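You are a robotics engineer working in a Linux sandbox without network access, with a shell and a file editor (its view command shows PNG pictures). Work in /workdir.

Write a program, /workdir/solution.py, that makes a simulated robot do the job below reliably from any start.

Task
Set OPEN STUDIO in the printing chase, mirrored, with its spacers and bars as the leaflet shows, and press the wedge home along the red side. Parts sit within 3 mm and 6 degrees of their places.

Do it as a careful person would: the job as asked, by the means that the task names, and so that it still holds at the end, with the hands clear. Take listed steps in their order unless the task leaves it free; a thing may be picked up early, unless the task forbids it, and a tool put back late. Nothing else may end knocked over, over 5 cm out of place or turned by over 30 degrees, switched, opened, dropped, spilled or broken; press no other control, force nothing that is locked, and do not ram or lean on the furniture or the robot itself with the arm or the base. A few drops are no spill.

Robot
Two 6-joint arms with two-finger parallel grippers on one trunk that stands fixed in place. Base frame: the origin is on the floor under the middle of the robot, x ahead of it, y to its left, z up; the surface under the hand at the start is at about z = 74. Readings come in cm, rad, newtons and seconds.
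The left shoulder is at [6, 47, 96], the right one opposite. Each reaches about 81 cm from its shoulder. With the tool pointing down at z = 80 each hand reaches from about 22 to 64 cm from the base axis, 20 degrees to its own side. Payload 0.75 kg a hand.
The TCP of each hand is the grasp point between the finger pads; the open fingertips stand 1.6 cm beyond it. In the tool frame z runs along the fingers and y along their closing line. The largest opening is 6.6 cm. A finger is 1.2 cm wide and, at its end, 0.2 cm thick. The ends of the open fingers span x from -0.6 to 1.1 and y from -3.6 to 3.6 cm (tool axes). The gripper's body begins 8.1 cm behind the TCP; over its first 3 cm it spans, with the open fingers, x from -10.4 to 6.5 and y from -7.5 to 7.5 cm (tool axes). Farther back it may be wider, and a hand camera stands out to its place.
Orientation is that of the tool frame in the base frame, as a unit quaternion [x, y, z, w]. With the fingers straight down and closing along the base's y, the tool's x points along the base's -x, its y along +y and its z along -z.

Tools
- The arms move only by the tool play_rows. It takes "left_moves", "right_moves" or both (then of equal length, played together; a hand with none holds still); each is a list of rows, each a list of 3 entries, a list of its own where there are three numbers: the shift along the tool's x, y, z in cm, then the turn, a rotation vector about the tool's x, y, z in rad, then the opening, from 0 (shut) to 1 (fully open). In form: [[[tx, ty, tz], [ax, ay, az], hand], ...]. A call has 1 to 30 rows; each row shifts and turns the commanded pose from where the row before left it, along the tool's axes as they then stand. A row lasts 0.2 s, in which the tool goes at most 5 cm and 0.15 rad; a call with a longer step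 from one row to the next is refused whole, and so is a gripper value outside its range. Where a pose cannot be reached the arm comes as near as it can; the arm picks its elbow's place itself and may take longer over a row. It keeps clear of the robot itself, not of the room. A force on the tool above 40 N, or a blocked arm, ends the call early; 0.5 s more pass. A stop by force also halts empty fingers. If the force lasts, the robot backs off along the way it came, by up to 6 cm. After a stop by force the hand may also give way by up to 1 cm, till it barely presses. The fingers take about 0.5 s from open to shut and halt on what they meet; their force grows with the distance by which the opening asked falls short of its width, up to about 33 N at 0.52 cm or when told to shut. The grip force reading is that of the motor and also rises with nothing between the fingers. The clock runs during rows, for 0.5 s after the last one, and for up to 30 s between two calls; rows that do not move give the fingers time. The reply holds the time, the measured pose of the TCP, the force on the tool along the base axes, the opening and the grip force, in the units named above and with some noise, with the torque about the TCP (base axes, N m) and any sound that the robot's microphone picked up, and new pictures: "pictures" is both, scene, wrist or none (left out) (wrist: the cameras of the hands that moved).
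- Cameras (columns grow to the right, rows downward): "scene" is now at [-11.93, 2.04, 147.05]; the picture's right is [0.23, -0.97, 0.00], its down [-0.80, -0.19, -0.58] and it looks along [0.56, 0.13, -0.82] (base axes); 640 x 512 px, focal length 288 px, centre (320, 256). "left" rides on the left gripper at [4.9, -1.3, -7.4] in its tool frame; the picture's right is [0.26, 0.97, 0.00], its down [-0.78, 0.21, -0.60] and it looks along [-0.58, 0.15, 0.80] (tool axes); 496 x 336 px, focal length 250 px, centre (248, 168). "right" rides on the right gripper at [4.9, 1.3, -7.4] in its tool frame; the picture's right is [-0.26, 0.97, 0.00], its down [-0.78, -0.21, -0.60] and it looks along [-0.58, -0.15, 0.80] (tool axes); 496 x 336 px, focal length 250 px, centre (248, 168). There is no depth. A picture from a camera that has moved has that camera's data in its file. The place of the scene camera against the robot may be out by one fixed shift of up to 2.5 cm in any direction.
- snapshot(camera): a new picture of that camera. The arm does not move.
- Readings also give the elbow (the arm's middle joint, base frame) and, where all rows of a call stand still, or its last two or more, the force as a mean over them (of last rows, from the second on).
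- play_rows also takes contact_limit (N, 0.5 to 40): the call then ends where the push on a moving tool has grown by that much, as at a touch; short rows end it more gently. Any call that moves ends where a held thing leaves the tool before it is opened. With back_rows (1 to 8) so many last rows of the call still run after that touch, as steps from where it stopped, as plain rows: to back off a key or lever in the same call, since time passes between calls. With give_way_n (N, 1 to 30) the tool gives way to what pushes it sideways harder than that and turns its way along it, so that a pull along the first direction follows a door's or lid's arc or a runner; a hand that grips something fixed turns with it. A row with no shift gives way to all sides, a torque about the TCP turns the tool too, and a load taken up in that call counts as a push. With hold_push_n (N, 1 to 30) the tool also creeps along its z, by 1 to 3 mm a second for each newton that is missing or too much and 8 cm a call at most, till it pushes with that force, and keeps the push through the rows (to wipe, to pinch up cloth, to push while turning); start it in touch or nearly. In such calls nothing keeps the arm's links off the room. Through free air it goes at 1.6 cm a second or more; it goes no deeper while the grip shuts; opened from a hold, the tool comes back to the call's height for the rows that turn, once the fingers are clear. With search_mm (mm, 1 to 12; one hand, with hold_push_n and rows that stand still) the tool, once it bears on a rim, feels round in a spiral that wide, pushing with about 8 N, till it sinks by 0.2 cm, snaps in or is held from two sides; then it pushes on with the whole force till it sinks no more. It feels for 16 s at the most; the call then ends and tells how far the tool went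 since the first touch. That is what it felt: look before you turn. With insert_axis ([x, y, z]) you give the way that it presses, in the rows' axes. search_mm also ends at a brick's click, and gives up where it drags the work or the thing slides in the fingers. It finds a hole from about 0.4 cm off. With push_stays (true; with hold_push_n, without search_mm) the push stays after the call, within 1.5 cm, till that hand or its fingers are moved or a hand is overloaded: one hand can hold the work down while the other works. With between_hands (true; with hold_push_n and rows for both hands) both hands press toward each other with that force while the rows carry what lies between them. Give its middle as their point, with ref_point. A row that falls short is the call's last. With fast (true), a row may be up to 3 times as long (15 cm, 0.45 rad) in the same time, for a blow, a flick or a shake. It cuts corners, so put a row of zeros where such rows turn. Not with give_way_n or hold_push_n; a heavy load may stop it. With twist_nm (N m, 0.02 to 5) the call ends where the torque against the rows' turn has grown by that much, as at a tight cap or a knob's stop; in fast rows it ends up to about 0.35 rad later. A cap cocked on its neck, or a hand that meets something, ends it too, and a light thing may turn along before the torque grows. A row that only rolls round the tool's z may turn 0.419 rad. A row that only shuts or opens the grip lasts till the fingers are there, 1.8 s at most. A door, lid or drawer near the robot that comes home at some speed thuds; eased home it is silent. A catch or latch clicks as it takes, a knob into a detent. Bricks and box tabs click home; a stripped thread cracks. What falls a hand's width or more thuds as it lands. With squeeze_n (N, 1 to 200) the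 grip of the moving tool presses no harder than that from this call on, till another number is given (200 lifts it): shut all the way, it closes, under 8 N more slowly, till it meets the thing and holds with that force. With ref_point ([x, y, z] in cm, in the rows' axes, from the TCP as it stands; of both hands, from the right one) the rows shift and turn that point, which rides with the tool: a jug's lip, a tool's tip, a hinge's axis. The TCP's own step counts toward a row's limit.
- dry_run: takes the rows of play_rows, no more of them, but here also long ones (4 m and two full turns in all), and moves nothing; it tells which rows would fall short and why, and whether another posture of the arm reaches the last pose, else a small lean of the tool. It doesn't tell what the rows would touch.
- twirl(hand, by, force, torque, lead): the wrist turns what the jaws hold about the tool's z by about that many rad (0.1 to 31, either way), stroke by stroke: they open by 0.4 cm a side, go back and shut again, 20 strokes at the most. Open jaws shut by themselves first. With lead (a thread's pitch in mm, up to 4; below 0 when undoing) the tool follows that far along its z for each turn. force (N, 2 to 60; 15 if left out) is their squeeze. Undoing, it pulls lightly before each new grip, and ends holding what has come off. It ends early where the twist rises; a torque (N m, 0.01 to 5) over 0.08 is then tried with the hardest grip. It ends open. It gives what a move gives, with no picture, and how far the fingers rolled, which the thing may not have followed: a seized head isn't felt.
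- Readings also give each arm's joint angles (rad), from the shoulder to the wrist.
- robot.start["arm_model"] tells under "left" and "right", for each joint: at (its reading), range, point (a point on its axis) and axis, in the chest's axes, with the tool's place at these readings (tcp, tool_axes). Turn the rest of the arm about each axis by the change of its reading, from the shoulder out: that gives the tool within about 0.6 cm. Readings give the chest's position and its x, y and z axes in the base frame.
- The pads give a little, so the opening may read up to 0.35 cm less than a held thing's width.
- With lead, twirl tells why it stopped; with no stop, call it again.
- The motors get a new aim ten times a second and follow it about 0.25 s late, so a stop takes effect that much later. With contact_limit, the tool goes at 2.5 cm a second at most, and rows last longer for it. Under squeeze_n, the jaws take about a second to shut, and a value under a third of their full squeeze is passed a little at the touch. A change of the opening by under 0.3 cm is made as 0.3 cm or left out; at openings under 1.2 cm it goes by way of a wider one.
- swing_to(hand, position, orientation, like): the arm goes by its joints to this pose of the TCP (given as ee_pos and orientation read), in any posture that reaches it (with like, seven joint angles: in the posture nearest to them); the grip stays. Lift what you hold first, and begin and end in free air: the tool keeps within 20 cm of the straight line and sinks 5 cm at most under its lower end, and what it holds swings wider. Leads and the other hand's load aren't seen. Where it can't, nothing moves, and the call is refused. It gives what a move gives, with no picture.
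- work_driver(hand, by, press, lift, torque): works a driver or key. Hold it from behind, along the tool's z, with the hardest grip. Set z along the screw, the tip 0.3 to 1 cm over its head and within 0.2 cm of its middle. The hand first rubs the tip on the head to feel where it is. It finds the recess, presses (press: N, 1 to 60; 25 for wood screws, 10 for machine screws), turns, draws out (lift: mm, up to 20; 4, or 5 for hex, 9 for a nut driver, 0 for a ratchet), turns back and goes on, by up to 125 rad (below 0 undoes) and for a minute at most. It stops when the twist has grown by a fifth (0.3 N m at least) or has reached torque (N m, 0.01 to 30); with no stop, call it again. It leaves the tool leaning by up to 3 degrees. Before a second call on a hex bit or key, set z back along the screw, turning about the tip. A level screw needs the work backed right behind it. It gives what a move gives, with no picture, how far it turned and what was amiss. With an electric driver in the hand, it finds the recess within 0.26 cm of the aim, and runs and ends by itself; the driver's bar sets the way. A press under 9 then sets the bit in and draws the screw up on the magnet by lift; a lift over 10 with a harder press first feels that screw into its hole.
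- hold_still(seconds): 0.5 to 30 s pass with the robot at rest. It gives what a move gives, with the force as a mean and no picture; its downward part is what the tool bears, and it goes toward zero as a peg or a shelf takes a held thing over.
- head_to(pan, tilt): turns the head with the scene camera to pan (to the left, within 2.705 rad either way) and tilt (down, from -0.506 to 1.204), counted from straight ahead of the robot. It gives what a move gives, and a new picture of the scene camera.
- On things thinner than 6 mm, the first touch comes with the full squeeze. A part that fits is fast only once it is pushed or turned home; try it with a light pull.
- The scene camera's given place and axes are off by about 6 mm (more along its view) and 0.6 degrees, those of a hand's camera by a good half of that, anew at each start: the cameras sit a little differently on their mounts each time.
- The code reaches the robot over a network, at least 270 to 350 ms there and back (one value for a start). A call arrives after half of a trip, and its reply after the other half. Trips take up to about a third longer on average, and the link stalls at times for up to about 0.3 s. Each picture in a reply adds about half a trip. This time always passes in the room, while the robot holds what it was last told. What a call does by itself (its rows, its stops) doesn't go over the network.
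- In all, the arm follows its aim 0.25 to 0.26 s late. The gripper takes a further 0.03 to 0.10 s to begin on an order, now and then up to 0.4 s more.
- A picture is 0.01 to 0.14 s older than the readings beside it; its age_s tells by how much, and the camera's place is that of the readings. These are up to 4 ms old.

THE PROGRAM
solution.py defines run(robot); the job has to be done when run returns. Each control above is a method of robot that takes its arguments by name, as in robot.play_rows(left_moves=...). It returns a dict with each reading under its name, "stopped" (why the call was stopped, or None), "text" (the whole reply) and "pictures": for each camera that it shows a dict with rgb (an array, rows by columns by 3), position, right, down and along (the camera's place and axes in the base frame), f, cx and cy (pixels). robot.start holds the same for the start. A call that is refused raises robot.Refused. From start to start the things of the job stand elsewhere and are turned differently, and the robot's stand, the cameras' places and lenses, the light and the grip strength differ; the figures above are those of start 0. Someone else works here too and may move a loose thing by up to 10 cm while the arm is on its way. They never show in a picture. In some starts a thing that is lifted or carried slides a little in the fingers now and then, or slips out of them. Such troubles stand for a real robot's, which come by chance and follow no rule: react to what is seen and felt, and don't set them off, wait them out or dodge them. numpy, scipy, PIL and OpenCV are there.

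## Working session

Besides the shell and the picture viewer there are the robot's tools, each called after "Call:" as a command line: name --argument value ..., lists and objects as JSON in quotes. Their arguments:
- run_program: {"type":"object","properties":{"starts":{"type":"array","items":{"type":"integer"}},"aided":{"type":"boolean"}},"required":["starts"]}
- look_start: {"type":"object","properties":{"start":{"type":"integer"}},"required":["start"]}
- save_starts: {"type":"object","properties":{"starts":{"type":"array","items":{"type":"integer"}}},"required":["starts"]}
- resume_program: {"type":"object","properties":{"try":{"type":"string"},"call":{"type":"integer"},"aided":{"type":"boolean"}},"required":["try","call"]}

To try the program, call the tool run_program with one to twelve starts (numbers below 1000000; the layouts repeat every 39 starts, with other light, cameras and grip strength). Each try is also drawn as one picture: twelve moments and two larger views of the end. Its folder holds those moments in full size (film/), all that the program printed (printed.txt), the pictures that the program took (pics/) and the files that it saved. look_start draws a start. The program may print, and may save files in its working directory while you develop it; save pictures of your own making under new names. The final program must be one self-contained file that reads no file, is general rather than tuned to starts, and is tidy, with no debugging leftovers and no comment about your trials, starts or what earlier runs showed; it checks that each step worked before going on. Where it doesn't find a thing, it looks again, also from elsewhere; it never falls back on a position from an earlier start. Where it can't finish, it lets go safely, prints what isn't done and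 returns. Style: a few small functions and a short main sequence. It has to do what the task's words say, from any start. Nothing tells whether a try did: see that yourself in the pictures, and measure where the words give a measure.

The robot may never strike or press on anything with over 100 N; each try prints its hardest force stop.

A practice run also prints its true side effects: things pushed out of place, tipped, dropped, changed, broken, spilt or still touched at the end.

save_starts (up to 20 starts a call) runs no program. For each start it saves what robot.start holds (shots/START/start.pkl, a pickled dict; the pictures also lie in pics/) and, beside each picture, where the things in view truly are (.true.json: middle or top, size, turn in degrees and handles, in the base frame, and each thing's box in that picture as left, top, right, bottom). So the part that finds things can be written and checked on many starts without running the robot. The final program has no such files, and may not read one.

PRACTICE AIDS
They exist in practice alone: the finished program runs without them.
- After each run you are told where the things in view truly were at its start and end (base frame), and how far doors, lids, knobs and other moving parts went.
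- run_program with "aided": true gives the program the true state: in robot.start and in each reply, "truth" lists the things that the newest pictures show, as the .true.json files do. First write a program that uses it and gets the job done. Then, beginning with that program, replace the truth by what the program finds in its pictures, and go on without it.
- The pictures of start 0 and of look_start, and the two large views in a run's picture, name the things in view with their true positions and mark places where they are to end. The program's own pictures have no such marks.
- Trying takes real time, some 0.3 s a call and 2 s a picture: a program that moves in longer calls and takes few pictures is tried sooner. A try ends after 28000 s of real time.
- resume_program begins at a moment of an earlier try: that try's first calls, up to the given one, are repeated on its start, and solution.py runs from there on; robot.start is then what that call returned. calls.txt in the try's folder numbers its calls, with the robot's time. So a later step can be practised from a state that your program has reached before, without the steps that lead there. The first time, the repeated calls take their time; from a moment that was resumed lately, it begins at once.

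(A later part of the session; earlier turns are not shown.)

```bash
cd /workdir && cat src/p4_world.py
```

```text
# ---------------------------------------------------------------- the world: arm errors and things in one filter

STOCK = dict.fromkeys(SHAPES, 1) | {"O": 2, "spacer": 2, "bar": 2}
SURE = 0.88                                                 # belief that leaves no doubt of what a thing is
SLOTS = 32                                                  # things that the filter has room for
LETTERS = tuple("OPENSTUDI")
PARTS = ("spacer", "bar", "wedge")
BOARDS = ("letter board", "bar board")
SCENERY = ("leaflet", *BOARDS)
FLAT_KINDS = ("chase", *SCENERY)
ARM_ERRORS = np.repeat([0.045, 0.01, 0.6, 0.01, 0.3, 0.012, 0.12, 0.005], [6, 4, 3, 3, 3, 3, 3, 3])
SLID = np.array([0.3, 0.3, 0.002, 0.0002, 0.0002, 0.05])    # deviations of a thing that was pushed on its base
TUMBLED = np.array([0.4, 0.4, 0.3, 0.15, 0.15, 0.15])       # and of one that may have tipped as well


class Thing:
    def __init__(self, kind, pose, slot):
        self.kind, self.pose, self.slot = kind, pose, slot
        self.cells = slice(56 + 6 * slot, 62 + 6 * slot)
        self.flat = kind in FLAT_KINDS      # known to lie flat on what is under it
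        self.seen = -1                      # number of the last picture that showed it
        self.misses = 0                     # pictures since then that should have shown it
        self.sightings = self.setbacks = 0
        self.rating = 0                     # the best belief that a picture gave it
        self.detail = 0                     # pixels a cm in the best picture that told what it is
        self.failures = []                  # poses of a hand that could not take it
        self.held = self.placed = self.inspected = self.gauged = self.staged = self.cramped = self.pressed = False

    @property
    def shape(self):
        return SHAPES[self.kind]

    @property
    def sure(self):
        confirmed = self.rating > SURE and not self.misses and (self.inspected or not self.fallen)
        return self.held or self.kind == "leaflet" or confirmed

    @property
    def fallen(self):
        return self.shape.colour_at(self.pose) == "brown"

    @property
    def upright(self):
        return self.pose[2, 2] > 0.75

    @property
    def position(self):
        return self.pose[:3, 3]


class World:
    """A Kalman filter over the errors of both arms (28 numbers each) and the poses of all things."""

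    def __init__(self, robot):
        self.robot, self.errors, self.things, self.count = robot, np.zeros(56), [], 0
        self.covariance = np.diag(np.r_[ARM_ERRORS, ARM_ERRORS, np.zeros(6 * SLOTS)] ** 2)
        self.home = None                    # where the chase stood
        self.forme = []                     # the parts in the chase, in the order of setting
        self.snapped = False                # whether the wedge was heard to go home
        self.focus = None                   # the thing that was last to be moved
        self.hands = [Hand(self, name) for name in SIDES]

    @property
    def chase(self):
        return self.all("chase")[0]

    def lacks(self, kind):
        return len([thing for thing in self.all(kind) if thing.sure]) < STOCK[kind]

    def shown(self, kind):
        """Whether the last picture showed a thing of this kind."""
        return any(thing.seen == self.count for thing in self.all(kind))

    def all(self, kind):
        """The things of a kind, the surest first."""
        things = [thing for thing in self.things if thing.kind == kind]
        return sorted(things, key=lambda thing: (thing.misses, not thing.sure, -thing.rating))

    def loose(self):
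        """The parts that are still to be set."""
        return [thing for thing in self.things if thing.kind in LETTERS + PARTS and not thing.placed]

    def in_chase(self, thing):
        return (np.abs(apply(inv(self.chase.pose), thing.position)[:2]) < INNER + 1.5).all()

    def placed(self, *without):
        return [(thing.shape, thing.pose) for thing in self.things if thing not in without]

    def add(self, kind, pose, deviations):
        slot = min(set(range(len(self.things) + 1)) - {thing.slot for thing in self.things})
        self.things.append(Thing(kind, pose, slot))
        self.reset(self.things[-1], pose, deviations)
        return self.things[-1]

    def reset(self, thing, pose, deviations):
        """Start a thing afresh at a pose, with nothing that ties it to the rest of the state."""
        thing.pose = max(pose @ thing.shape.alike, key=lambda pose: round(pose[2, 2], 3))
        thing.flat, thing.gauged, thing.misses, thing.sightings = thing.kind in FLAT_KINDS, False, 0, 0
        self.covariance[thing.cells] = self.covariance[:, thing.cells] = 0
        self.loosen(thing, deviations)

    def lodge(self, thing, seat):
        """A part has been put at about this pose in the chase, and shares the chase's uncertainty from now on."""
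        chase, tie = self.chase, np.eye(len(self.covariance))
        poses = chase.pose @ seat @ thing.shape.alike
        thing.pose = min(poses, key=lambda pose: norm(twist_between(thing.pose, pose)[3:]))
        thing.flat, thing.placed, thing.misses = True, True, 0
        tie[thing.cells] = lever(thing.position - chase.position) @ tie[chase.cells]
        self.covariance = tie @ self.covariance @ tie.T
        self.loosen(thing, (0.2, 0.2, 0.04, 0.004, 0.004, 0.1 / thing.shape.radius))

    def loosen(self, thing, deviations):
        self.covariance[thing.cells, thing.cells] += np.diag(np.square(deviations))

    def slide_chase(self, pose, deviation):
        """The chase has been pushed to about this pose, with all that is in it."""
        chase, slopes = self.chase, np.zeros((len(self.covariance), 6))
        motion, deviations = pose @ inv(chase.pose), SLID * (1, 1, 0, 0, 0, 0.5) * deviation / 0.3
        for thing in self.things:
            if thing is chase or thing.placed:
                thing.pose = motion @ thing.pose
                slopes[thing.cells] = lever(thing.position - pose[:3, 3]) * deviations
                self.loosen(thing, SLID * 0.3 * thing.placed)
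        self.covariance += slopes @ slopes.T

    def correct(self, slopes, residual, noise):
        """One Kalman update."""
        gain = self.covariance @ slopes.T @ inv(slopes @ self.covariance @ slopes.T + noise)
        keep, step = np.eye(len(gain)) - gain @ slopes, gain @ residual
        self.covariance = keep @ self.covariance @ keep.T + gain @ noise @ gain.T
        self.errors += step[:56]
        for thing in self.things:
            thing.pose = nudged(thing.pose, step[thing.cells])

    def drift(self, hand, travel):
        """Let the part of an arm's error that no model explains change with the joints' travel."""
        cells, kept = slice(hand.cells.stop - 6, hand.cells.stop), np.exp(-travel - 0.01)
        self.errors[cells] *= kept
        self.covariance[cells] *= kept
        self.covariance[:, cells] *= kept
        self.covariance[cells, cells] += np.diag(ARM_ERRORS[-6:] ** 2) * (1 - kept ** 2)

    def view_slopes(self, hand, thing):
        """How a thing's pose, as the hand's camera sees it, depends on the state; and its covariance."""
        slopes = np.zeros((6, len(self.covariance)))
        slopes[:, thing.cells] = np.eye(6)
        slopes[:, hand.cells] = -lever(thing.position - hand.pose[:3, 3]) @ hand.error_slopes()
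        return slopes, slopes @ self.covariance @ slopes.T + 1e-9 * np.eye(6)

    def absorb(self, hand, picture, thing, match, rating):
        """Take a match into the filter.  A thing that is not where it was has been moved."""
        slopes, spread = self.view_slopes(hand, thing)
        noise = inv(match.weight + np.diag([0.1, 0.1, 0.1, 1, 1, 1]))
        pose = min(match.pose @ thing.shape.alike, key=lambda pose: norm(twist_between(thing.pose, pose)[3:]))
        residual = twist_between(thing.pose, pose) + noise @ match.pull
        noise = noise * np.interp(match.score, (0.5, 0.8), (9, 1)) + np.diag(np.repeat([0.02, 0.003], 3) ** 2)
        if thing.kind in SCENERY:       # their outlines are too often hidden to be trusted far
            noise = noise + np.diag([0.4, 0.4, 3, 0.3, 0.3, 0.03]) ** 2
        surprise = residual @ inv(spread + noise) @ residual
        if surprise > 25:
            slide = np.abs(residual) * (SLID > 0.01)
            only_slid = residual @ inv(spread + noise + np.diag(slide ** 2)) @ residual < 25
            thing.flat &= thing.kind in FLAT_KINDS or only_slid
            self.loosen(thing, slide if thing.flat else np.abs(residual) + TUMBLED)
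        note("absorb", thing, match, rating, surprise)
        self.correct(slopes, residual, noise)
        thing.seen, thing.misses, thing.sightings = self.count, 0, thing.sightings + 1
        thing.rating = max(thing.rating, rating)
        self.flatten(thing)
        picture.pose = hand.pose @ hand.mount

    def ground(self, position):
        """Height of what a part at this position would lie on."""
        for thing in self.things:
            inside = np.abs(apply(inv(thing.pose), position)[:2])
            if thing.kind == "chase" and (inside < INNER).all():
                return thing.position[2] + FLOOR
            if thing.kind in BOARDS and (inside < thing.shape.half[:2]).all():
                return TABLE + MAT_HEIGHT
        return TABLE

    def flatten(self, thing):
        """Once a thing is clearly lying flat, hold its height and tilt to that."""
        level = levelled(thing.pose)
        level[2, 3] = self.ground(thing.position) + thing.shape.height(level)
        residual, slopes = twist_between(thing.pose, level)[2:5], np.eye(len(self.covariance))[thing.cells][2:5]
        spread = slopes @ self.covariance @ slopes.T + np.diag([0.06, 0.006, 0.006]) ** 2
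        sure = thing.sightings > 1 and (spread.diagonal() < (0.04, 0.002, 0.002)).all()
        if sure and not thing.flat and residual @ inv(spread) @ residual < 9:
            self.correct(slopes, residual, np.diag([0.03, 0.002, 0.002]) ** 2)
            thing.flat = True

    def expected(self, hand, picture, thing):
        """Match of a known thing where it should be, with its belief and the share of it in view."""
        others, distance = self.placed(thing), norm(thing.position - picture.eye)
        in_view = picture.sees(apply(thing.pose, thing.shape.corners * 0.9), Solids(others)).mean()
        spread = self.view_slopes(hand, thing)[1]
        blur = np.sqrt(spread.diagonal() @ np.repeat([1, thing.shape.radius ** 2], 3)) * picture.focal / distance
        if blur > 30 + thing.shape.radius or (thing.shape.radius < 4 and (in_view < 0.3 or distance > 40)):
            return None, 0, 0
        match = fit(picture, thing.shape, thing.pose, spread, others, search=blur > 3)
        if match.count < (45 if thing.kind == "chase" else 25 if thing.kind in BOARDS else 14):
            return None, 0, 0
        return match, belief(picture, thing.shape, match, others), in_view

    def track(self, hand, picture, thing):
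        """Look for a known thing where it should be, then a little farther round."""
        (match, rating, in_view), others = self.expected(hand, picture, thing), self.placed(thing)
        if match is None:
            return
        if rating < 0.75 and in_view > 0.45 and thing.kind not in SCENERY:
            spread = self.view_slopes(hand, thing)[1] + np.diag((SLID * 1.5 if thing.flat else TUMBLED) ** 2)
            second = fit(picture, thing.shape, thing.pose, spread, others)
            better = belief(picture, thing.shape, second, others)
            if better > max(rating + 0.12, 0.7) and not (thing.placed and sticks_in(thing.shape, second.pose, others)):
                match, rating = second, better
        if thing.kind not in FLAT_KINDS and not thing.placed and rating > 0.3:
            match, rating = self.reread(picture, thing, match, rating)
        known = thing.rating > SURE and match.count > 30 and match.score > (0.62 if thing.kind == "chase" else 0.7)
        if known or (rating > 0.62 and match.score > 0.5):
            self.absorb(hand, picture, thing, match, rating)
        elif in_view > 0.8 and norm(thing.position - picture.eye) < 32 and thing.kind not in SCENERY:
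            thing.misses += 1
        note("track", thing, match, rating, in_view)

    def reread(self, picture, thing, match, rating):
        """Let the most detailed picture so far decide what a thing is and which way round it lies."""
        others = self.placed(thing)
        detail = detail_of(picture, thing.shape, match.pose, others)
        if detail > thing.detail:
            better, kind, other = recognise(picture, thing.kind, match.pose, others, search=False)
            if better > 0.74:
                thing.detail = detail
                turned = min(norm(twist_between(match.pose, pose)[3:]) for pose in other.pose @ thing.shape.alike) > 1
                if kind != thing.kind or turned:
                    note("reread", thing, kind, other, rating, better, detail)
                    thing.kind = kind
                    self.reset(thing, other.pose, TUMBLED * 3)
                    return other, better
        return match, rating

    def examine(self, thing, first, second):
        """Tell from pictures from two sides whether a part in the chase lies flat or is perched on an edge."""
        shape, level, others = thing.shape, levelled(thing.pose), self.placed(thing)
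        level[2, 3] = self.chase.position[2] + FLOOR + shape.height(level)

        def weigh(pose, lift, tilt):
            spread, scores = np.diag([0.25, 0.25, lift, tilt, tilt, 0.1 / shape.radius]) ** 2, []
            for picture in (first, second, first):
                match = fit(picture, shape, pose, spread, others, search=len(scores) < 2)
                pose, scores = match.pose, scores + [match.score]
                spread = inv(inv(spread) + match.weight) + np.diag(np.repeat([0.05, 0.005], 3)) ** 2
            return np.mean(scores[1:]), pose
        sides = [(level[:3, axis] * sign, 2 * shape.half[axis]) for axis in (0, 1) for sign in (1, -1)]
        perches = [nudged(level, np.r_[rise / 2 * Z, np.cross(way, Z) * min(rise / length, 0.6)])
                   for way, length in sides for rise in (0.7, 1.3)]
        flat, _ = weigh(level, 0.06, 0.01)
        perched, pose = max((weigh(pose, 0.1, 0.1 / shape.radius) for pose in perches), key=FIRST)
        note("!examine", thing, flat, perched, twist_between(level, pose))
        if perched > flat + 0.1:
            self.reset(thing, pose, TUMBLED * 0.5)
        thing.misses = 2 * (max(flat, perched) < 0.62)

    def observe(self, hand, picture):
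        """Track all known things in a picture, the best landmarks first."""
        def worth(thing):
            match, rating, _ = self.expected(hand, picture, thing)
            return min(rating, match.score) * match.count ** 0.15 if match and thing.kind not in SCENERY else 0
        due = [thing for thing in (self.things if hand.oriented else self.all("chase"))
               if not thing.held and thing.seen < self.count]
        for thing in sorted(due, key=worth, reverse=True):
            self.track(hand, picture, thing)
        if sum(thing.placed and thing.seen == self.count for thing in self.things) > 1:
            self.chase.seen = self.count        # it also shows by the parts in it
        self.forget()

    def forget(self):
        """Drop the things that no longer show, and the doubtful finds of which enough are known."""
        surplus = [thing for kind in PARTS if not self.lacks(kind) for thing in self.all(kind)[STOCK[kind]:]]
        if not any(self.lacks(kind) for kind in LETTERS):
            surplus += [thing for thing in self.things if thing.fallen and not thing.sure]
        self.things = [thing for thing in self.things if thing.placed or thing.held or thing.kind == "chase"
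                       or (thing.misses < 1 + 2 * (thing.rating > SURE) and thing not in surplus)]

    def doubt(self):
        """Count a setback against the part being worked on; after several it is forgotten, to be sought anew."""
        if self.focus in self.loose() and not any(hand.held for hand in self.hands):
            self.focus.setbacks += 1
            if self.focus.setbacks > 2:
                self.things.remove(self.focus)

    def discover(self, hand, picture, spots):
        """Check spots against the picture, and take in the things that they turn out to be."""
        camera = picture.pose
        found = [recognise(picture, kind, pose, self.trusted(kind)) for _, kind, pose in spots
                 if not self.taken(picture, kind, pose)]
        for rating, kind, match in sorted(found, key=lambda result: -result[0]):
            match.pose = picture.pose @ inv(camera) @ match.pose
            plain = in_plain_view(picture, SHAPES[kind], match) and not self.taken(picture, kind, match.pose)
            note("found" if plain else "unfit", kind, match, rating)
            if plain and rating > (0.62 if kind in BOARDS else SURE if kind == "chase" else 0.74):
                self.adopt(hand, picture, kind, match, rating)
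        self.forget()

    def trusted(self, kind):
        """Shapes and poses of the things that a new find of this kind must not clash with."""
        return [(thing.shape, thing.pose) for thing in self.things
                if thing.sure and not kind == thing.kind in FLAT_KINDS]

    def taken(self, picture, kind, pose):
        """Whether a thing of this kind at this pose would stick in others, or is explained by them."""
        core, eye = apply(pose, grid(*[(-0.6, 0, 0.6)] * 3) * SHAPES[kind].half), picture.eye
        if kind in FLAT_KINDS:
            flat = [(thing.shape, thing.pose) for thing in self.things if kind != thing.kind in FLAT_KINDS]
            return (Solids(flat).distance(core) < 0.9).mean() > 0.1
        behind, others = eye + (core - eye) * (TABLE + 0.9 - eye[2]) / (core[:, 2:] - eye[2]), self.trusted(kind)
        return Solids(others).hide(eye, behind).mean() > 0.65 or sticks_in(SHAPES[kind], pose, others)

    def adopt(self, hand, picture, kind, match, rating):
        """A find takes the place of a doubtful thing there, or of a lost one of its kind, or is a new one."""
        pose, deviations, shape = match.pose, TUMBLED * 3, SHAPES[kind]
        if kind in FLAT_KINDS:
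            pose, deviations = shift(*pose[:2, 3], TABLE + shape.half[2]) @ turn(Z, heading(pose)), SLID * 15
        if kind == "chase" and self.shown(kind):
            return
        rivals = [thing for thing in self.things if kind == thing.kind in BOARDS
                  or not (thing.sure or thing.kind in FLAT_KINDS or kind in FLAT_KINDS)
                  and Solids([(shape, pose)]).distance(apply(thing.pose, thing.shape.corners * 0.4)).min() < 0.3]
        if any(thing.rating > rating and not thing.misses for thing in rivals):
            return
        self.things = [thing for thing in self.things if thing not in rivals]
        lost = [thing for thing in self.all(kind) if thing.misses or kind in FLAT_KINDS]
        if not lost and len(self.things) == SLOTS:
            return
        thing = lost[-1] if lost else self.add(kind, pose, deviations)
        if kind == "chase" and self.forme:
            self.slide_chase(pose, 1.5)
        elif kind not in FLAT_KINDS or norm(twist_between(thing.pose, pose) * (1, 1, 1, 9, 9, 9)) > 6:
            thing.placed = thing.inspected = thing.staged = False
            thing.detail = detail_of(picture, shape, match.pose, self.placed(thing))
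            self.reset(thing, pose, deviations)
        self.absorb(hand, picture, thing, match, rating)


def detail_of(picture, shape, pose, others):
    """Pixels a cm on a thing's top, or on a letter's face or foot; less if that is seen aslant or in part."""
    sight, up = picture.eye - pose[:3, 3], Z if shape.glyph is None else pose[:3, 2]
    top = apply(pose, grid(*[(-0.9, 0, 0.9)] * 3) * shape.half)
    shown = picture.sees(top[np.argsort(-top[:, 2])[:9]], Solids(others)).mean()
    return picture.focal * abs(sight @ up) / (sight @ sight) * shown ** 2


def sticks_in(shape, pose, others):
    core = apply(pose, grid(*[(-0.6, 0, 0.6)] * 3) * shape.half)
    return (Solids(others).distance(core + 0.3 * Z) < 0).mean() > 0.15


def levelled(pose):
    """The pose turned by the least angle that stands one of its axes upright."""
    axis = pose[:3, np.abs(pose[2, :3]).argmax()]
    spin = np.cross(axis * np.sign(axis[2]), Z)
    return nudged(pose, np.r_[0, 0, 0, spin * np.arcsin(min(norm(spin), 1)) / (norm(spin) + 1e-12)])


def in_plain_view(picture, shape, match):
    """Whether a find lies on the table and enough of it shows to tell what it is."""
    foot = match.pose[2, 3] - shape.height(match.pose) - TABLE
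    level = np.abs(match.pose[2, :3]).max() > (0.93 if shape.colour_at(match.pose) == "brown" else 0.75)
    shown = picture.sees(apply(match.pose, grid(*[(-0.9, 0, 0.9)] * 3) * shape.half), Solids([])).mean()
    return shown > (0.5 if shape.colour == "grey" else 0.7) and (shape.radius > 8 or (-1 < foot < 1.9 and level))
```

```bash
cd /workdir && cat src/p5_hand.py
```

```text
# ---------------------------------------------------------------- a hand: soft joints, a camera and a gripper

BIAS = rad([0, 0.53, 0, 0, 0, 0])                       # command less reading of each joint at rest
SAG = rad([0, 1.5, 0.87, 0.83, 0.6, 0])                 # how that grows with the joint's load
FRICTION = rad([0.25, 0.25, 0.48, 0.15, 0.14, 0.35])    # and how much more it is in the way that the joint moved
LOAD_FRICTION = rad([0, 0.53, 0, 0, 0, 0])
STIFFNESS = np.array([68, 110, 150, 60, 130, 20]) * 100  # N cm a rad
ROBOT_BODY = Shape((1, 1, 1), "dark", boxes=[((-30, -70, 0), (18.5, 70, 84.7)), ((-9, 35, 0), (13.5, 59, 103)),
                                             ((-9, -59, 0), (13.5, -35, 103))])


class Hand:
    def __init__(self, world, name):
        self.robot, self.world, self.name, self.side = world.robot, world, name, SIDES[name]
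        self.cells = slice(0, 28) if name == "left" else slice(28, 56)
        self.read(self.robot.start)
        self.bias, self.last_view, self.opening = BIAS, self.q, OPENING
        self.command = self.q + self.lag(self.q, 0)
        self.mounts, self.shades = [], []   # what the first pictures told of the camera's place and the table's colour
        self.mount = (shift(4.85, 1.285 * self.side, -7.385) @ turn(Z, rad(-165.18 * self.side))
                      @ turn(Y, rad(36.63)) @ turn(Z, -np.pi / 2))
        self.nominal_mount = self.mount
        self.held = self.grasp = None       # the thing in the fingers and its pose in the hand's frame
        self.held_width, self.out = 0, True     # out: not parked
        self.oriented = False               # whether its camera has seen the chase

    def read(self, reply):
        self.q, self.width = np.delete(reply[self.name + "_joint angles"], 2), reply[self.name + "_width"]
        self.reply = reply
        for sound in re.findall("snap|click|pop", reply.get("heard", "")):
            self.world.snapped = sound != "pop"
        note("!heard" if "heard" in reply else "", reply.get("heard"))

    # The true pose differs from the read one by joint offsets, sag, and twists at the base and the tool.

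    def error_frames(self):
        errors = self.world.errors[self.cells]
        base = nudged(shift(shoulder(self.side)), errors[10:16]) @ shift(-shoulder(self.side))
        return base, nudged(np.eye(4), errors[16:22] + errors[22:])

    def loads(self, q):
        """Lever of a weight at the tool about each of the four middle joints, in half metres."""
        frames = joint_frames(self.side, q)
        moments = [np.cross(frames[j][..., :3, :3] @ joint_axes(self.side)[j],
                            frames[-1][..., :3, 3] - frames[j][..., :3, 3])[..., 2] for j in range(1, 5)]
        return np.stack(moments, -1) / 50

    def joint_errors(self, q):
        errors = self.world.errors[self.cells]
        return errors[:6] + (self.loads(q) * errors[6:10]) @ np.eye(6)[1:5]

    def pose_at(self, q):
        base, tool = self.error_frames()
        return base @ forward(self.side, q + self.joint_errors(q)) @ tool

    def joints_for(self, pose):
        base, tool = self.error_frames()
        q = inverse(self.side, inv(base) @ pose @ inv(tool))
        return q - self.joint_errors(q - self.joint_errors(q))

    def error_slopes(self):
        pose, joints = self.pose, jacobian(self.side, self.q + self.joint_errors(self.q))
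        axes = np.kron(np.eye(2), pose[:3, :3])
        return np.c_[joints, joints[:, 1:5] * self.loads(self.q), lever(pose[:3, 3] - shoulder(self.side)), axes, axes]

    @property
    def pose(self):
        return self.pose_at(self.q)

    @property
    def other(self):
        return self.world.hands[self.name == "left"]

    def reaches(self, poses):
        return within_range(self.joints_for(poses))

    # Moving

    def lag(self, q, ways):
        """How far the joints stay behind their command when they come to q in the given ways (+1 or -1)."""
        loads = self.loads(q) @ np.eye(6)[1:5]
        return self.bias + loads * SAG + ways * (FRICTION + np.abs(loads) * LOAD_FRICTION)

    def play(self, commands, **options):
        """Send joint commands as rows of tool steps; False if the robot ended the call early."""
        stations = [self.command]
        for command in commands:
            count = int(np.abs(command - stations[-1]).sum() / 0.135) + 2
            stations += list(np.linspace(stations[-1], command, count)[1:])
        stations = np.array(stations)
        poses = forward(self.side, stations)
        steps = [twist_between(np.eye(4), inv(a) @ b) for a, b in zip(poses, poses[1:])]
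        rows = [[step[:3].tolist(), step[3:].tolist(), self.opening / OPENING] for step in steps]
        for first in range(0, len(rows), 30):
            self.read(self.robot.play_rows(**{self.name + "_moves": rows[first:first + 30]}, **options))
            if self.held:
                self.held.pose = self.pose @ self.grasp
            unreached = re.search(r"out of reach.*?row (\d+)", self.reply["text"])
            if unreached or self.reply["stopped"]:
                note("!cut short", self.reply["stopped"], [(k, v) for k, v in self.reply.items() if "reach" in k])
                self.command = self.q if self.reply["stopped"] else stations[first + int(unreached[1]) - 1]
                return False
        self.command = commands[-1]
        return True

    def drive(self, path, learn=True, friction=1):
        """Take the joints through a path, commanding ahead by their lag and learning from the miss."""
        ways = np.sign(np.round(np.diff(np.vstack([self.q, path]), axis=0), 6))
        leads = self.lag(path, ways * friction)
        commands = np.vstack([self.q + leads[0], path + leads])
        gap = int(np.abs(commands[0] - self.command).sum() / 0.07) + 1
        if not self.play(np.vstack([np.linspace(self.command, commands[0], gap + 1)[1:], commands[1:]])):
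            raise Trouble(f"the {self.name} arm was stopped: {self.reply['stopped'] or 'out of reach'}")
        if learn:
            self.bias = self.bias + 0.25 * np.clip(path[-1] - self.q, -0.012, 0.012) * np.abs(ways[-1])

    def line(self, target, stride=0.7, learn=True):
        """Move the hand straight to a nearby pose."""
        start = self.pose
        twist = twist_between(start, target)
        count = int(max(norm(twist[:3]) / stride, norm(twist[3:]) / 0.05)) + 1
        path = self.joints_for(nudged(start, np.linspace(0, 1, count + 1)[1:, None] * twist))
        if not within_range(path, 0.04 + np.abs(self.q - np.clip(self.q, JOINT_MIN, JOINT_MAX))).all():
            raise Trouble(f"the {self.name} arm cannot reach along its way")
        self.drive(path, learn)

    def settle(self, target, tolerance=0.1):
        """Go to a pose, then trim it with as few joints as will do, since each one that moves adds scatter."""
        scale, error, friction, bias = np.array([1, 1, 1, 5, 5, 5]), np.zeros(6), 1, self.bias
        self.line(target)
        for _ in range(5):
            before, error = error, twist_between(self.pose, target) * scale
            friction *= 0.5 if error @ before < 0 else 1        # an overshoot shows that there is less
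            if norm(error[:3]) > 1.1 or (norm(error[:3]) < tolerance and norm(error[3:]) < 2 * tolerance):
                break
            slopes = self.error_slopes()[:, :6] * scale[:, None] * grid(*[(0, 1)] * 6)[1:, None]
            steps = np.linalg.pinv(slopes) @ error
            costs = norm((slopes @ steps[..., None])[..., 0] - error, axis=1) ** 2 + (slopes ** 2).sum((1, 2)) * 4e-6
            self.drive(self.q + steps[costs.argmin()][None], friction=friction)
        note("settled", norm(self.pose[:3, 3] - target[:3, 3]))
        if norm(self.pose[:3, 3] - target[:3, 3]) > 0.35:
            self.bias = bias        # misses in contact tell nothing of the lag
            raise Trouble(f"the {self.name} hand has met something")

    def bear(self, pose, force, friction=0):
        """Command a pose and, beyond it, what the joints give when the tool exerts a force (N) there."""
        q = self.joints_for(pose)
        command = q + self.lag(q, friction * np.sign(q - self.q)) + force @ jacobian(self.side, q)[:3] / STIFFNESS
        return self.play(np.linspace(self.command, command, 5)[1:])

    def shove(self, target, down=0):
        """Go on level to a pose in steps, with as much force as the friction needs and a given force downward."""
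        start, way, force = self.pose, twist_between(self.pose, target), np.zeros(3)
        for share in (*np.linspace(0, 1, int(norm(way[:3])) + 2)[1:], 1, 1, 1, 1):
            goal = nudged(start, way * share)
            moved = self.bear(goal, force - down * Z, 0.7)
            miss = (goal - self.pose)[:3, 3] * (1, 1, 0)
            force = np.clip(force + 1.6 * miss, -24, 24)
            note("shove", force, (goal - self.pose)[:3, 3], self.reply[self.name + "_wrist_force"])
            if not moved or norm(miss) > 3.5 or (share == 1 and norm(miss) < 0.5):
                break

    def ease(self, offset):
        """Take the force off what the hand presses on, by a step too short to carry anything away."""
        self.drive(self.joints_for(shift(offset) @ self.pose)[None], learn=False)

    def set_opening(self, opening, **options):
        before, self.opening = self.opening, float(np.clip(opening, 0, OPENING))
        if self.opening != before:
            self.play(np.array([self.command] * 2), **options)

    def rise(self, height, way=Z):
        """Back off by up to this much, as far as the arm reaches."""
        for target in shift(np.outer(np.linspace(height, 0.5, 4), way)) @ self.pose:
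            if within_range(self.joints_for(target), 0.03):
                return self.line(target, stride=1.2, learn=False)

    # Holding

    def take(self, thing, width, squeeze=200):
        """Shut the fingers on a thing, which lines itself up between them."""
        opening, tips = self.opening, shift(TIP_MIDDLE, 0, TIP)
        self.set_opening(0, squeeze_n=squeeze)
        note("take", thing, width, self.width, inv(self.pose) @ thing.pose)
        if not -0.55 < self.width - width < 0.3:
            self.set_opening(opening)
            thing.misses += 1
            raise Trouble(f"the fingers missed the {thing.kind}")
        grasp = inv(self.pose) @ thing.pose
        across = grasp[:3, np.abs(grasp[1, :3]).argmax()]
        self.grasp = tips @ turn(np.cross(across * np.sign(across[1]), Y)) @ inv(tips) @ grasp
        self.grasp[1, 3] = 0
        self.held, self.held_width = thing, self.width
        thing.held, thing.placed, thing.failures, thing.setbacks = True, False, [], 0

    def release(self, more):
        """Open the fingers by so much more than the held thing's width."""
        thing, self.held = self.held, None
        self.set_opening(self.held_width + 0.2 + more)
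        thing.held = self.other.held is thing
        if not thing.held:
            pose = levelled(thing.pose)
            pose[2, 3] = self.world.ground(thing.position) + thing.shape.height(pose)
            self.world.reset(thing, pose, TUMBLED * 0.6)

    def fit_load(self, picture, grasp, deviations=(0.1, 0.04, 0.08, 0.015, 0.01, 0.02)):
        """The likeliest pose of the held thing, if it may have moved by so much about the fingertips."""
        pose, arm = self.pose @ grasp, grasp[:3, 3] - (TIP_MIDDLE, 0, TIP)
        root = np.kron(np.eye(2), self.pose[:3, :3]) @ lever(arm) * deviations
        starts = nudged(pose, grid(np.linspace(-1.5, 1.5, 7), (0,), (0,), (0,), (-1.5, 0, 1.5), (0,)) @ root.T)
        matches = [fit(picture, self.held.shape, pose, root @ root.T, search=start is None, start=start)
                   for start in (None, *starts)]
        moves = [norm(inv(root) @ twist_between(pose, match.pose)) for match in matches]
        return matches[np.argmax([match.score - 0.004 * move ** 2 for match, move in zip(matches, moves)])]

    def inspect_load(self, picture):
        """Measure how the held thing sits in the fingers; False if it does not show there."""
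        match = self.fit_load(picture, self.grasp)
        if match.score < 0.8:
            slipped = self.fit_load(picture, self.grasp, (0.45, 0.04, 0.45, 0.05, 0.15, 0.03))
            match = slipped if slipped.score > match.score + 0.15 * (match.score > 0.68) else match
        note("load", self.held, match, twist_between(self.grasp, inv(self.pose) @ match.pose))
        if match.score > 0.68:
            self.grasp, self.held.pose = inv(self.pose) @ match.pose, match.pose
        return match.score > 0.68

    # Keeping clear

    def balls(self, width, load=None):
        """The hand's balls, with points on the edges of a load (shape, pose in the hand)."""
        if load is None:
            return hand_balls(width)
        shape, grasp = load
        points = grid(*[np.linspace(-half, half, int(half * 1.6) + 2) for half in shape.half])
        return np.vstack([hand_balls(width), np.c_[apply(grasp, points), np.zeros(len(points))]])

    def clearance(self, poses, balls, without=()):
        """Least gap to the things, the table and the robot at each of the poses; the body counts as wider."""
        points = apply(poses, balls[:, :3])
        low, high = points.min((0, 1)) - 6, points.max((0, 1)) + 6
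        near = [(shape, pose) for shape, pose in self.world.placed(self.held, *without)
                if ((pose[:3, 3] + shape.radius > low) & (pose[:3, 3] - shape.radius < high)).all()]
        if self.other.held and self.other.held not in without:
            near.append((HAND, self.other.pose))
        gaps = Solids(near + [(ROBOT_BODY, UPRIGHT)]).distance(points.reshape(-1, 3)).reshape(points.shape[:2])
        return (np.minimum(gaps, points[..., 2] - TABLE) - balls[:, 3] - 0.3 * (balls[:, 3] > 0)).min(1)

    def joint_path(self, stations, stride):
        """Joint angles from station to station, in steps that move the tool by the stride at most."""
        path = []
        for a, b in zip(stations, stations[1:]):
            travel = norm(np.diff(forward(self.side, np.linspace(a, b, 5))[:, :3, 3], axis=0), axis=1).max() * 4
            path += list(np.linspace(a, b, int(max(travel / stride, np.abs(b - a).sum() / 0.13)) + 2)[1:])

    def travel(self, target):
        """Go to a pose by a way that is clear, staying as low as the things on the table allow."""
        balls = self.balls(round(max(self.width, self.opening), 1), self.held and (self.held.shape, self.grasp))
        ends, goal = np.array([self.pose, target]), self.joints_for(target)
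        margins = np.minimum(self.clearance(ends, balls) - 0.15, 1.0)
        detours = grid((0, -4, -9, -15, 4.5, 9.5), (0, -6, 6), (0, 1.5, 3.5, 7, 12))
        for detour in sorted(detours, key=lambda detour: norm(detour * (1.5, 1.6, 1))):
            stations = [self.q, *self.joints_for(shift(detour) @ ends)[:2 * detour.any()], goal]
            if not within_range(np.array(stations[1:]), 0.04).all():
                continue
            path = self.joint_path(stations, 2.2 if self.held else 3.2)
            poses = self.pose_at(path)
            needed = np.minimum(margins + 0.25 * norm(poses[:, None, :3, 3] - ends[:, :3, 3], axis=2), 1).min(1)
            if (self.clearance(poses, balls) > needed).all():
                return self.fly(path)
        raise NoWay(f"the {self.name} arm finds no clear way")

    def fly(self, path):
        """Drive through free air, where a wide miss means that the robot's command is not what it is taken for."""
        bias = self.bias
        self.drive(path)
        if norm(self.pose[:3, 3] - self.pose_at(path[-1])[:3, 3]) > 0.9:
            note("!resync", self.q - path[-1])
            self.command, self.bias = self.command + self.q - path[-1], bias
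            self.drive(self.joint_path([self.q, path[-1]], 1))

    def park(self):
        if self.out:
            self.travel(shift(29, -41 * self.side, 98) @ DOWN)
            self.out = False

    def make_way(self):
        """Get the other hand out of this one's way."""
        self.other.park()
        self.out = True

    # Seeing

    def calibrate(self, data):
        """Find where the camera sits from the open fingertips in its picture."""
        picture, about_eye = Picture(data, self.nominal_mount), lever(-self.nominal_mount[:3, 3])
        spread = about_eye @ np.diag([0.3, 0.3, 0.45, 0.003, 0.003, 0.003]) ** 2 @ about_eye.T
        match = fit(picture, FINGERTIPS, UPRIGHT, spread)
        if match.score > 0.8:
            self.mounts.append(twist_between(self.nominal_mount, inv(match.pose) @ self.nominal_mount))
            self.mount = nudged(self.nominal_mount, np.median(self.mounts, 0))

    def see(self):
        """Take a picture and bring the known things up to date with it."""
        self.read(self.robot.play_rows(**{self.name + "_moves": [[[0, 0, 0], [0, 0, 0], self.opening / OPENING]]},
                                       pictures="wrist"))
        data = self.reply["pictures"][self.name]
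        return self.study(data)

    def study(self, data):
        """Check the load and track the known things in a camera's data; gives the picture."""
        if self.width > OPENING - 0.1 and len(self.mounts) < 3:
            self.calibrate(data)
        self.world.drift(self, norm(self.q - self.last_view))
        self.last_view, picture = self.q, Picture(data, self.pose @ self.mount)
        picture.mask_fingers(self.pose, self.width)
        if len(self.shades) < 8:
            self.shades.append(picture.table_shades())
        picture.sort_colours(table_colour(self.shades))
        self.world.count += 1
        if self.held and self.inspect_load(picture):
            self.held.seen = self.world.count
        self.world.observe(self, picture)
        return picture

    def aim(self, point, distance, bearing):
        """A clear pose from which the camera sees a point, as nearly from the given direction as it can."""
        outward = np.cross(point - shoulder(self.side), Z)
        outward /= norm(outward)
        yaw, lean, roll = rad(grid(range(0, 360, 20), (-15, 0, 15, 30, 45), (-20, 0, 20))).T
        poses = turn(outward, lean) @ turn(np.cross(outward, Z), roll) @ turn(Z, yaw) @ DOWN
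        sights = (poses @ self.mount)[:, :3, :3] @ (0, -0.22, 0.975)
        poses[:, :3, 3] = point - distance * sights - apply(poses, self.mount[:3, 3])
        joints, balls, solids = self.joints_for(poses), hand_balls(OPENING), Solids(
            [(thing.shape, thing.pose) for thing in self.world.all("leaflet")])
        costs = norm(sights + bearing / norm(bearing), axis=1) + 0.08 * norm(joints - self.q, axis=1)
        for k in np.argsort(costs):
            if (within_range(joints[k]) and self.clearance(poses[k][None], balls)[0] > 2
                    and not solids.hide(point - distance * sights[k], point[None])[0]):
                return poses[k]
        return None
```

```bash
cd /workdir && cat src/p7_plan.py; cat show.py
```

```text
# ---------------------------------------------------------------- planning grips and moves

GRIP_DEPTH = dict(spacer=0.6, bar=0.6, wedge=0.9, I=0.72)   # of the fingertips under the top; other letters: 0.85
HOVER = 3.5                                                 # height over a grip from which a hand looks at it
NEVER = 1000                                                # the cost of what cannot be done


@dataclass
class Move:
    hand: Hand
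    grip: np.ndarray        # pose of the hand in the thing's frame
    width: float
    opening: float
    target: np.ndarray      # where the thing is let go
    cost: float


def upright_frame(pose, closing):
    """Axes of a thing renamed so that z points up and y is its given closing axis."""
    up = np.abs(pose[2, :3]).argmax()
    frame, y, z = np.eye(4), np.eye(3)[closing], np.eye(3)[up] * np.sign(pose[2, up])
    frame[:3, :3] = np.c_[np.cross(y, z), y, z]
    return frame


def grip_choices(kind, pose, square=False, shallow=False):
    """Poses of the hand in the frame of a thing that lies as given, with the width and cost of each.

    Square grips close exactly along the thing's y and lean little; the others also serve at the edge of reach.
    """
    shape, choices = SHAPES[kind], []
    for closing in (1,) if square else range(3):
        if closing == np.abs(pose[2, :3]).argmax() or shape.half[closing] > 2:
            continue
        frame = upright_frame(pose, closing)
        length, width, top = shape.half @ np.abs(frame[:3, :3])
        offsets = np.linspace(-1, 1, 5) * 4.5 if length > 4 else np.linspace(-1, 1, 3) * max(length - 0.7, 0.2)
        pitches, rolls, skews = range(-8, 9), np.arctan(np.linspace(-0.33, 0.33, 5) / width), (-0.25, 0, 0.25)
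        leans = (range(-4, 5), (0,), (0,)) if square else (pitches, rolls, skews)
        offset, pitch, roll, skew, flip, rise = grid(offsets, *leans, (0, np.pi), (0, 0.3, 0.45)[:1 + 2 * shallow]).T
        height = np.minimum(max(top - GRIP_DEPTH.get(kind, 0.85), 0.7 - top) + rise, top - 0.3)
        tips = shift(np.outer(offset, X) + np.outer(height, Z))
        tools = turn(Z, skew) @ turn(Y, pitch * rad(7.5)) @ turn(X, roll) @ turn(Z, flip) @ DOWN
        costs = 0.05 * pitch ** 2 + 12 * np.abs(roll) * width + 10 * np.abs(skew) + 0.6 * np.abs(offset) / offsets[-1]
        choices.append((frame @ tips @ tools @ FROM_TIPS, np.full(len(costs), 2 * width), costs + 4 * rise))
    return [np.concatenate(column) for column in zip(*choices)]


def reach_cost(hand, poses):
    """Nothing for poses well within an arm's reach, more near its limits, and NEVER beyond them or at the trunk."""
    joints = hand.joints_for(poses)
    slack = np.minimum(joints - JOINT_MIN, JOINT_MAX - joints).min(-1)
    at_trunk = norm(np.maximum(apply(poses, HAND_CORNERS) - ROBOT_BODY.boxes[0, 1], 0), axis=-1).min(-1) < 2.4
    return np.where((slack > 0.02) & ~at_trunk, 1.5 * np.maximum(1 - slack / 0.25, 0), NEVER)


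def approach(pose, grip, heights):
    """Poses of the hand at heights over a grip, along the thing's own upward axis."""
    return pose @ shift(np.outer(heights, upright_frame(pose, 0)[:3, 2])) @ grip


def way_in(hand, thing, grip, width):
    """The cost of how tightly the fingers pass to a grip, and the opening with which they do so best."""
    poses, ways = approach(thing.pose, grip, (0, 1, 2, HOVER)), []
    for spare in (2.6, 1.7, 1.1, 0.7):
        ways.append((hand.clearance(poses, hand_balls(width + spare)).min(), width + spare))
        if not 0.1 - spare / 2 < ways[-1][0] < spare / 3:
            break
    gap, opening = max(ways)
    return 8 * max(0.6 - gap, 0) if gap > 0.15 else NEVER, opening


def lift_needed(hand, thing, pose, width, gap=0.1):
    """How far over its seat a thing must be let go for the fingers to clear the chase and what is in it."""
    lifts = np.arange(0.1, 1.0, 0.05)
    poses = shift(np.outer(lifts, Z)) @ pose
    clear = np.all([hand.clearance(poses, hand_balls(width + more), [thing]) > least
                    for more, least in ((0.3, gap), (0.7, gap + 0.05))], 0)
    return lifts[clear.argmax()] if clear.any() else NEVER


def cheapest(world, thing, choices, ending, least=0):
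    """The cheapest move by one of the grips; ending(hand, grip, width) gives the cost and place of its release."""
    grips, widths, costs = choices
    for failure in thing.failures:
        costs = costs + 3 * np.exp(-3 * ((thing.pose @ grips - failure)[:, :3, :3] ** 2).sum((1, 2)))
    options = [(cost, hand, grip, width) for hand in world.hands if not hand.held
               for cost, grip, width in zip(costs + reach_cost(hand, thing.pose @ grips), grips, widths)]
    best = Move(None, None, 0, 0, None, NEVER)
    for cost, hand, grip, width in sorted(options, key=FIRST)[:1500]:
        if cost + least >= best.cost:
            break
        tightness, opening = way_in(hand, thing, grip, width)
        if cost + tightness + least < best.cost:
            release, target = ending(hand, grip, width)
            best = min(best, Move(hand, grip, width, opening, target, cost + tightness + release), key=BY_COST)
    return best


def seats_for(kind, seat):
    return [target for target in seat @ SHAPES[kind].alike if target[2, 2] > 0.5]


def plan_seating(world, thing, seat):
    """The best single move that takes a thing to its seat in the chase."""
    def ending(hand, grip, width):
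        cost, target = min(((2 * reach_cost(hand, target @ grip), target) for target in seats_for(thing.kind, seat)),
                           key=FIRST)
        return cost + (3 * lift_needed(hand, thing, target @ grip, width) if cost < NEVER else 0), target
    if not thing.upright:
        return Move(None, None, 0, 0, None, NEVER)
    return cheapest(world, thing, grip_choices(thing.kind, thing.pose, True, world.in_chase(thing)), ending)


def free_spots(world, thing, orientation):
    """Poses in which a thing can be put down on the bare table, well clear of the others and of the chase's way."""
    shape, home = thing.shape, world.home[:3, 3]
    places = grid(np.arange(max(home[0] - 22, 25), home[0] + 4, 3.5), home[1] + np.arange(-42, 43, 3.5), (TABLE,))
    poses = (shift(places + Z * shape.height(orientation))[:, None] @ turn(Z, rad(np.arange(0, 360, 45)))
             @ orientation).reshape(-1, 4, 4)
    points = apply(poses, grid(np.linspace(-1, 1, 2 + int(shape.half[0])), (-1, 1), (-1, 1)) * shape.half)
    solids = Solids(world.placed(thing) + [(SHAPES["chase"], work_place(world)), (ROBOT_BODY, UPRIGHT)])
    gaps = np.array([solids.distance(outline * (1, 1, 0) + (TABLE + 0.4) * Z).min() for outline in points])
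    return poses[(gaps > 2.8) & (points[..., 0].min(1) > home[0] - 24.5)]


def work_place(world):
    """Where the chase is filled: drawn toward the robot, so that the hands reach it upright."""
    return shift(-np.clip(world.home[0, 3] - 37, 0, 17) * X) @ world.home


def seating_costs(world, thing, poses, seat):
    """Cost of the move to its seat for a thing in each of these poses, going by reach alone."""
    kind, alike = thing.kind, thing.shape.alike
    poses = poses @ alike[(poses[0] @ alike)[:, 2, 2].argmax()]
    best = 40 - 15 * poses[:, 2, 2] + 0.2 * norm(poses[:, :2, 3] - seat[:2, 3], axis=1)
    for hand, target in itertools.product(world.hands, seats_for(kind, seat) * int(poses[0, 2, 2] > 0.9)):
        grips, _, costs = grip_choices(kind, poses[0], square=True)
        costs = costs + 2 * reach_cost(hand, target @ grips)
        for k in np.argsort(costs)[:6]:
            best = np.minimum(best, costs[k] + reach_cost(hand, poses @ grips[k]))
    return best


def staging_targets(world, thing, seat):
    """Poses in which a thing may be put down, and what each leaves to be done.

    A small thing on its side is rolled nearly a quarter turn between a grip and a release that lean opposite ways;
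    a wedge on its head is tipped till it lies down.
    """
    level = shift(-thing.position) @ levelled(thing.pose)
    wedge = thing.kind == "wedge"
    rolled = level[2, 2] < -0.7 if wedge else thing.shape.radius < 4 and not thing.upright
    spins = [0 * Z] + [axis for axis in np.r_[np.eye(3), -np.eye(3)] if rolled and abs(level[2, :3] @ axis) < 0.5]
    targets, later = [], []
    for spin in spins:
        spots = free_spots(world, thing, level @ turn(spin, np.pi / 2))
        if len(spots):
            costs = handover_costs if wedge and abs(spots[0, 2, 1]) > 0.7 else seating_costs
            targets += list(spots @ turn(spin, -0.7 if wedge else -0.2))
            later += list(costs(world, thing, spots, seat))
    if not targets:
        raise Trouble("no free place on the table")
    targets = np.array(targets)
    targets[:, 2, 3] = TABLE + thing.shape.height(targets) + 0.1
    distances = norm(targets[:, :3, 3] - thing.position, axis=1)
    return targets, later + 0.03 * distances + 3 * thing.staged * (distances < 5)


def plan_staging(world, thing, seat):
    """The best move that puts a thing down where, and turned as, it is easier to take to its seat."""
    targets, later = staging_targets(world, thing, seat)

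    def ending(hand, grip, width):
        costs = np.where((targets @ grip)[:, 2, 2] < -0.62, later, NEVER)
        near = np.argsort(costs)[:300]
        costs = costs[near] + reach_cost(hand, targets[near] @ grip)
        for k in np.argsort(costs)[:5]:
            poses = shift(np.outer((0, HOVER), Z)) @ targets[near[k]] @ grip
            if hand.clearance(poses, hand_balls(width + 1), [thing]).min() > 0.15:
                return costs[k], targets[near[k]]
        return NEVER, None
    choices = grip_choices(thing.kind, thing.pose, shallow=world.in_chase(thing))
    return cheapest(world, thing, choices, ending, later.min() + 0.5)


def handover_ending(world, wedge, pose, seat):
    """Cost and place, by the grip, of holding a lying wedge out half raised for the other hand to take by its top."""
    level = shift(-pose[:3, 3]) @ levelled(pose)
    raised = max(level @ turn(X, rad([-55, 55])), key=lambda pose: pose[2, 2])
    places = grid((28, 33, 38, 43), world.chase.position[1] + np.array([-26, -21, -16, 16, 21]), (TABLE + 4.5,))
    targets = (shift(places)[:, None] @ turn(Z, rad(np.arange(0, 360, 15))) @ raised).reshape(-1, 4, 4)
    takes, _, leans = grip_choices("wedge", UPRIGHT, square=True)
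    later = {}
    for hand in world.hands:
        seating = np.min([reach_cost(hand, target @ takes) for target in seats_for("wedge", seat)], 0)
        later[hand.other] = (leans + 2 * seating + reach_cost(hand, targets[:, None] @ takes)
                             + NEVER * (targets[:, 1, 2:3] * hand.side > -0.35))

    def ending(hand, grip, _):
        apart = (takes[:, 0, 3] - grip[0, 3]) * np.sign(grip[0, 3]) < -5.5
        apart &= (takes[:, 0, 2] - grip[0, 2]) * np.sign(grip[0, 3]) > -0.15
        costs = (later[hand][:, apart].min(1, initial=NEVER) + reach_cost(hand, targets @ grip)
                 + 0.03 * norm(targets[:, :3, 3] - wedge.position, axis=1))
        for k in np.argsort(costs)[:min(16, (costs < NEVER).sum())]:
            take = takes[apart][later[hand][k, apart].argmin()]
            ways = (approach(targets[k], grip, [0]), grip), (approach(targets[k], take, (0, HOVER)), take)
            if all(hand.clearance(poses, hand.balls(OPENING, (wedge.shape, inv(tool))), [wedge]).min() > 1.4
                   for poses, tool in ways):
                return costs[k], targets[k]
        return NEVER, None
    return ending


def end_grips(pose):
    """The grips by which a lying wedge leaves room for a second hand."""
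    grips, widths, costs = grip_choices("wedge", pose)
    return grips, widths, costs + NEVER * (np.abs(grips[:, 0, 3]) < 3)


def plan_handover(world, wedge, seat):
    """The best move that holds a wedge out for the other hand, if it lies on its side."""
    if abs(wedge.pose[2, 1]) < 0.7:
        return Move(None, None, 0, 0, None, NEVER)
    return cheapest(world, wedge, end_grips(wedge.pose), handover_ending(world, wedge, wedge.pose, seat), 1.5)


def handover_costs(world, wedge, poses, seat):
    """Cost of the handover for a wedge that lies in each of these poses, going by reach with some to spare."""
    ending, (grips, _, costs) = handover_ending(world, wedge, poses[0], seat), end_grips(poses[0])
    around = shift([(-2, 0, 0), (1, 0, 0)])[:, None] @ poses
    return np.min([costs[k] + min(ending(hand, grips[k], 0)[0], 30) + reach_cost(hand, around @ grips[k]).max(0)
                   for hand in world.hands for k in np.argsort(costs)[:12]], 0)


def plan_push(world, path, opening, facing=UPRIGHT, steady=False, touched=None, lean_cost=0.05):
    """Cost, hand and its poses in the chase's frame, for the best way to take the fingertips along a path.

    A steady hand keeps one lean all along.
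    """
    inside, ways = [touched] if touched else [thing for thing in world.things if thing.placed] + [world.chase], []
    pitches = np.arange(-4, 5)
    for hand, flip in itertools.product(world.hands, (UPRIGHT, HALF_TURN)):
        choices = path[:, None] @ facing @ turn(Y, pitches * rad(7.5)) @ flip @ DOWN @ FROM_TIPS
        costs = reach_cost(hand, world.chase.pose @ choices) + lean_cost * pitches ** 2
        costs = np.maximum(costs, costs.max(0) * steady)
        poses = choices[np.arange(len(path)), costs.argmin(1)]
        blocked = hand.clearance(world.chase.pose @ poses, hand_balls(opening), inside).min() < 0.1
        ways.append((costs.min(1).max() - 0.5 * hand.out + NEVER * blocked, hand, poses))
    return min(ways, key=FIRST)


def roomier_place(world, thing):
    """The short shift that slides a thing most freely away from what is round it."""
    ways = [length * np.array([np.cos(angle), np.sin(angle), 0])
            for length in (1, 1.7, 2.5) for angle in heading(world.chase.pose) + rad(np.arange(0, 360, 22.5))]
    outline = apply(thing.pose, grid(*[np.linspace(-0.97, 0.97, 5)] * 3) * thing.shape.half)
    outline[:, 2], solids = outline[:, 2].min() + 1, Solids(world.placed(thing))

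    def room(way):
        gaps = [solids.distance(outline + share * way) for share in (0.3, 0.6, 1)]
        return np.minimum(gaps[-1], 1).mean() + 10 * np.minimum(gaps, 0).mean()
    return max(ways, key=room)


def layout():
    """Kind and pose in the chase of each part, in the order of setting: each row from the right."""
    parts, far = [], INNER[1]
    for row in (("spacer", *"OPEN", "spacer"), ("bar",), tuple("STUDIO"), ("bar",), ("wedge",)):
        right = INNER[0] - 0.15 * (len(row) == 1)
        for kind in row:
            half = SHAPES[kind].half
            parts.append((kind, shift(right - half[0], far - half[1], FLOOR + half[2])))
            right -= 2 * half[0]
        far -= 2 * half[1]
    return parts
"""show.py run calls [scale] [cols] [raw]"""
from off import *
r=Run(sys.argv[1]);c=eval(sys.argv[2]);c=[min(r.snaps,key=lambda k:abs(k-x)) for x in c]
tile([r.overlay(k,float(sys.argv[3]) if len(sys.argv)>3 else 1,len(sys.argv)>5) for k in c],int(sys.argv[4]) if len(sys.argv)>4 else 3,'v/a.png')
```

```bash
cd /workdir && export OMP_NUM_THREADS=1 && python3 show.py 047_start172 "[495,509,513,527,542,545,561,582,590]" 1.2 3 raw; awk '$1>=514 && $1<=600' runs/047_start172/log.txt | grep -E ' (D|I|O)#|pushed|eased|take|load' | grep -v absorb | cut -c1-200 | head -70
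```

```text
 515 track D#14 [s0.89 n101 (40.49,8.30,75.58 y-91.1 t0.1)] 1.04 0.62
 515 track I#13 [s0.90 n72 (39.99,10.20,75.66 y88.5 t6.0)] 1.05 0.88
 523 take I#13 3.40 3.30 (0.55,-0.07,2.35 y-179.8 t157.1)
 527 load I#13 [s0.76 n71 (39.44,10.90,78.19 y-91.4 t1.1)] [ 0.05 -0.03 -0.29  0.01  0.02 -0.  ]
 536 pushed (-3.50,-1.76,0.99 y0.2 t0.3) [-6.7, 8.8, 8.7]
 537 pushed (-3.15,-1.57,1.00 y-0.1 t0.1) [-9.2, 10.3, 15.2]
 538 eased (-3.19,-1.61,1.00 y-0.4 t0.3) [4.8, -5.4, -4.0]
 542 track I#13 [s0.82 n64 (39.98,9.89,75.55 y-91.2 t0.2)] 0.97 0.88
 542 track O#4 [s0.79 n31 (45.62,3.02,75.60 y89.0 t0.0)] 0.94 0.38
 542 track D#14 [s0.36 n78 (40.44,8.35,75.60 y-91.2 t0.1)] -0.47 0.62
 545 track O#4 [s1.00 n38 (45.63,3.02,75.56 y88.9 t0.0)] 1.02 0.62
 545 track I#13 [s0.84 n62 (39.99,9.94,75.59 y-91.3 t0.2)] 0.99 0.75
 545 track D#14 [s0.24 n81 (40.52,8.26,75.62 y-90.9 t0.1)] -0.55 0.62
 545 !examine I#13 0.85 0.84 [ 0.01 -0.04  0.06 -0.04  0.01 -0.  ]
 545 !set I#13 left 3.77 [ 0.25 -0.72  0.06 -0.   -0.   -0.  ] True true(0.2,-0.8,0.1 y0 t0) ch[40.9, 7.5]-90
 548 track O#7 [s0.92 n132 (61.84,31.18,75.95 y89.3 t0.0)] 1.07 1.00
 557 take O#7 3.40 3.27 (0.31,0.31,2.16 y-180.0 t179.3)
 561 load O#7 [s0.95 n108 (40.17,13.24,77.90 y-90.7 t0.3)] [ 0.03  0.03 -0.16 -0.01 -0.01 -0.  ]
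 561 track D#14 [s0.46 n72 (40.41,8.33,75.60 y-91.4 t0.0)] -0.53 0.62
 575 load O#7 [s0.86 n110 (39.52,20.84,78.93 y179.5 t1.2)] [ 0.04 -0.01 -0.07  0.01  0.01  0.  ]
 575 track I#13 [s0.80 n67 (39.99,9.97,75.65 y-91.4 t0.2)] 0.95 0.75
 581 track O#7 [s0.93 n116 (39.48,20.69,75.11 y-179.8 t0.2)] 1.08 1.00
 581 track I#13 [s0.76 n55 (39.95,9.92,75.58 y-91.4 t0.2)] 0.91 0.75
 581 track D#14 [s0.24 n72 (40.55,8.38,75.60 y-90.9 t0.1)] -1.10 0.75
 583 track O#7 [s0.93 n136 (39.57,20.71,75.19 y-179.7 t0.2)] 1.08 1.00
 583 track I#13 [s0.80 n67 (39.98,9.89,75.63 y-91.4 t0.3)] 0.95 0.75
 586 take O#7 3.40 3.27 (0.16,-0.13,1.83 y-179.2 t179.7)
 589 load O#7 [s0.90 n105 (40.24,12.75,78.19 y-91.6 t0.4)] [ 0.03  0.    0.01  0.   -0.    0.01]
 589 track D#14 [s0.34 n71 (40.42,8.32,75.59 y-91.1 t0.0)] -0.55 0.62
 598 load O#7 [s0.87 n106 (39.40,20.65,78.78 y-0.4 t1.1)] [ 0.01  0.   -0.01  0.01  0.01  0.  ]
 598 track I#13 [s0.52 n41 (40.02,9.70,75.67 y-91.3 t0.4)] 0.50 0.62
```

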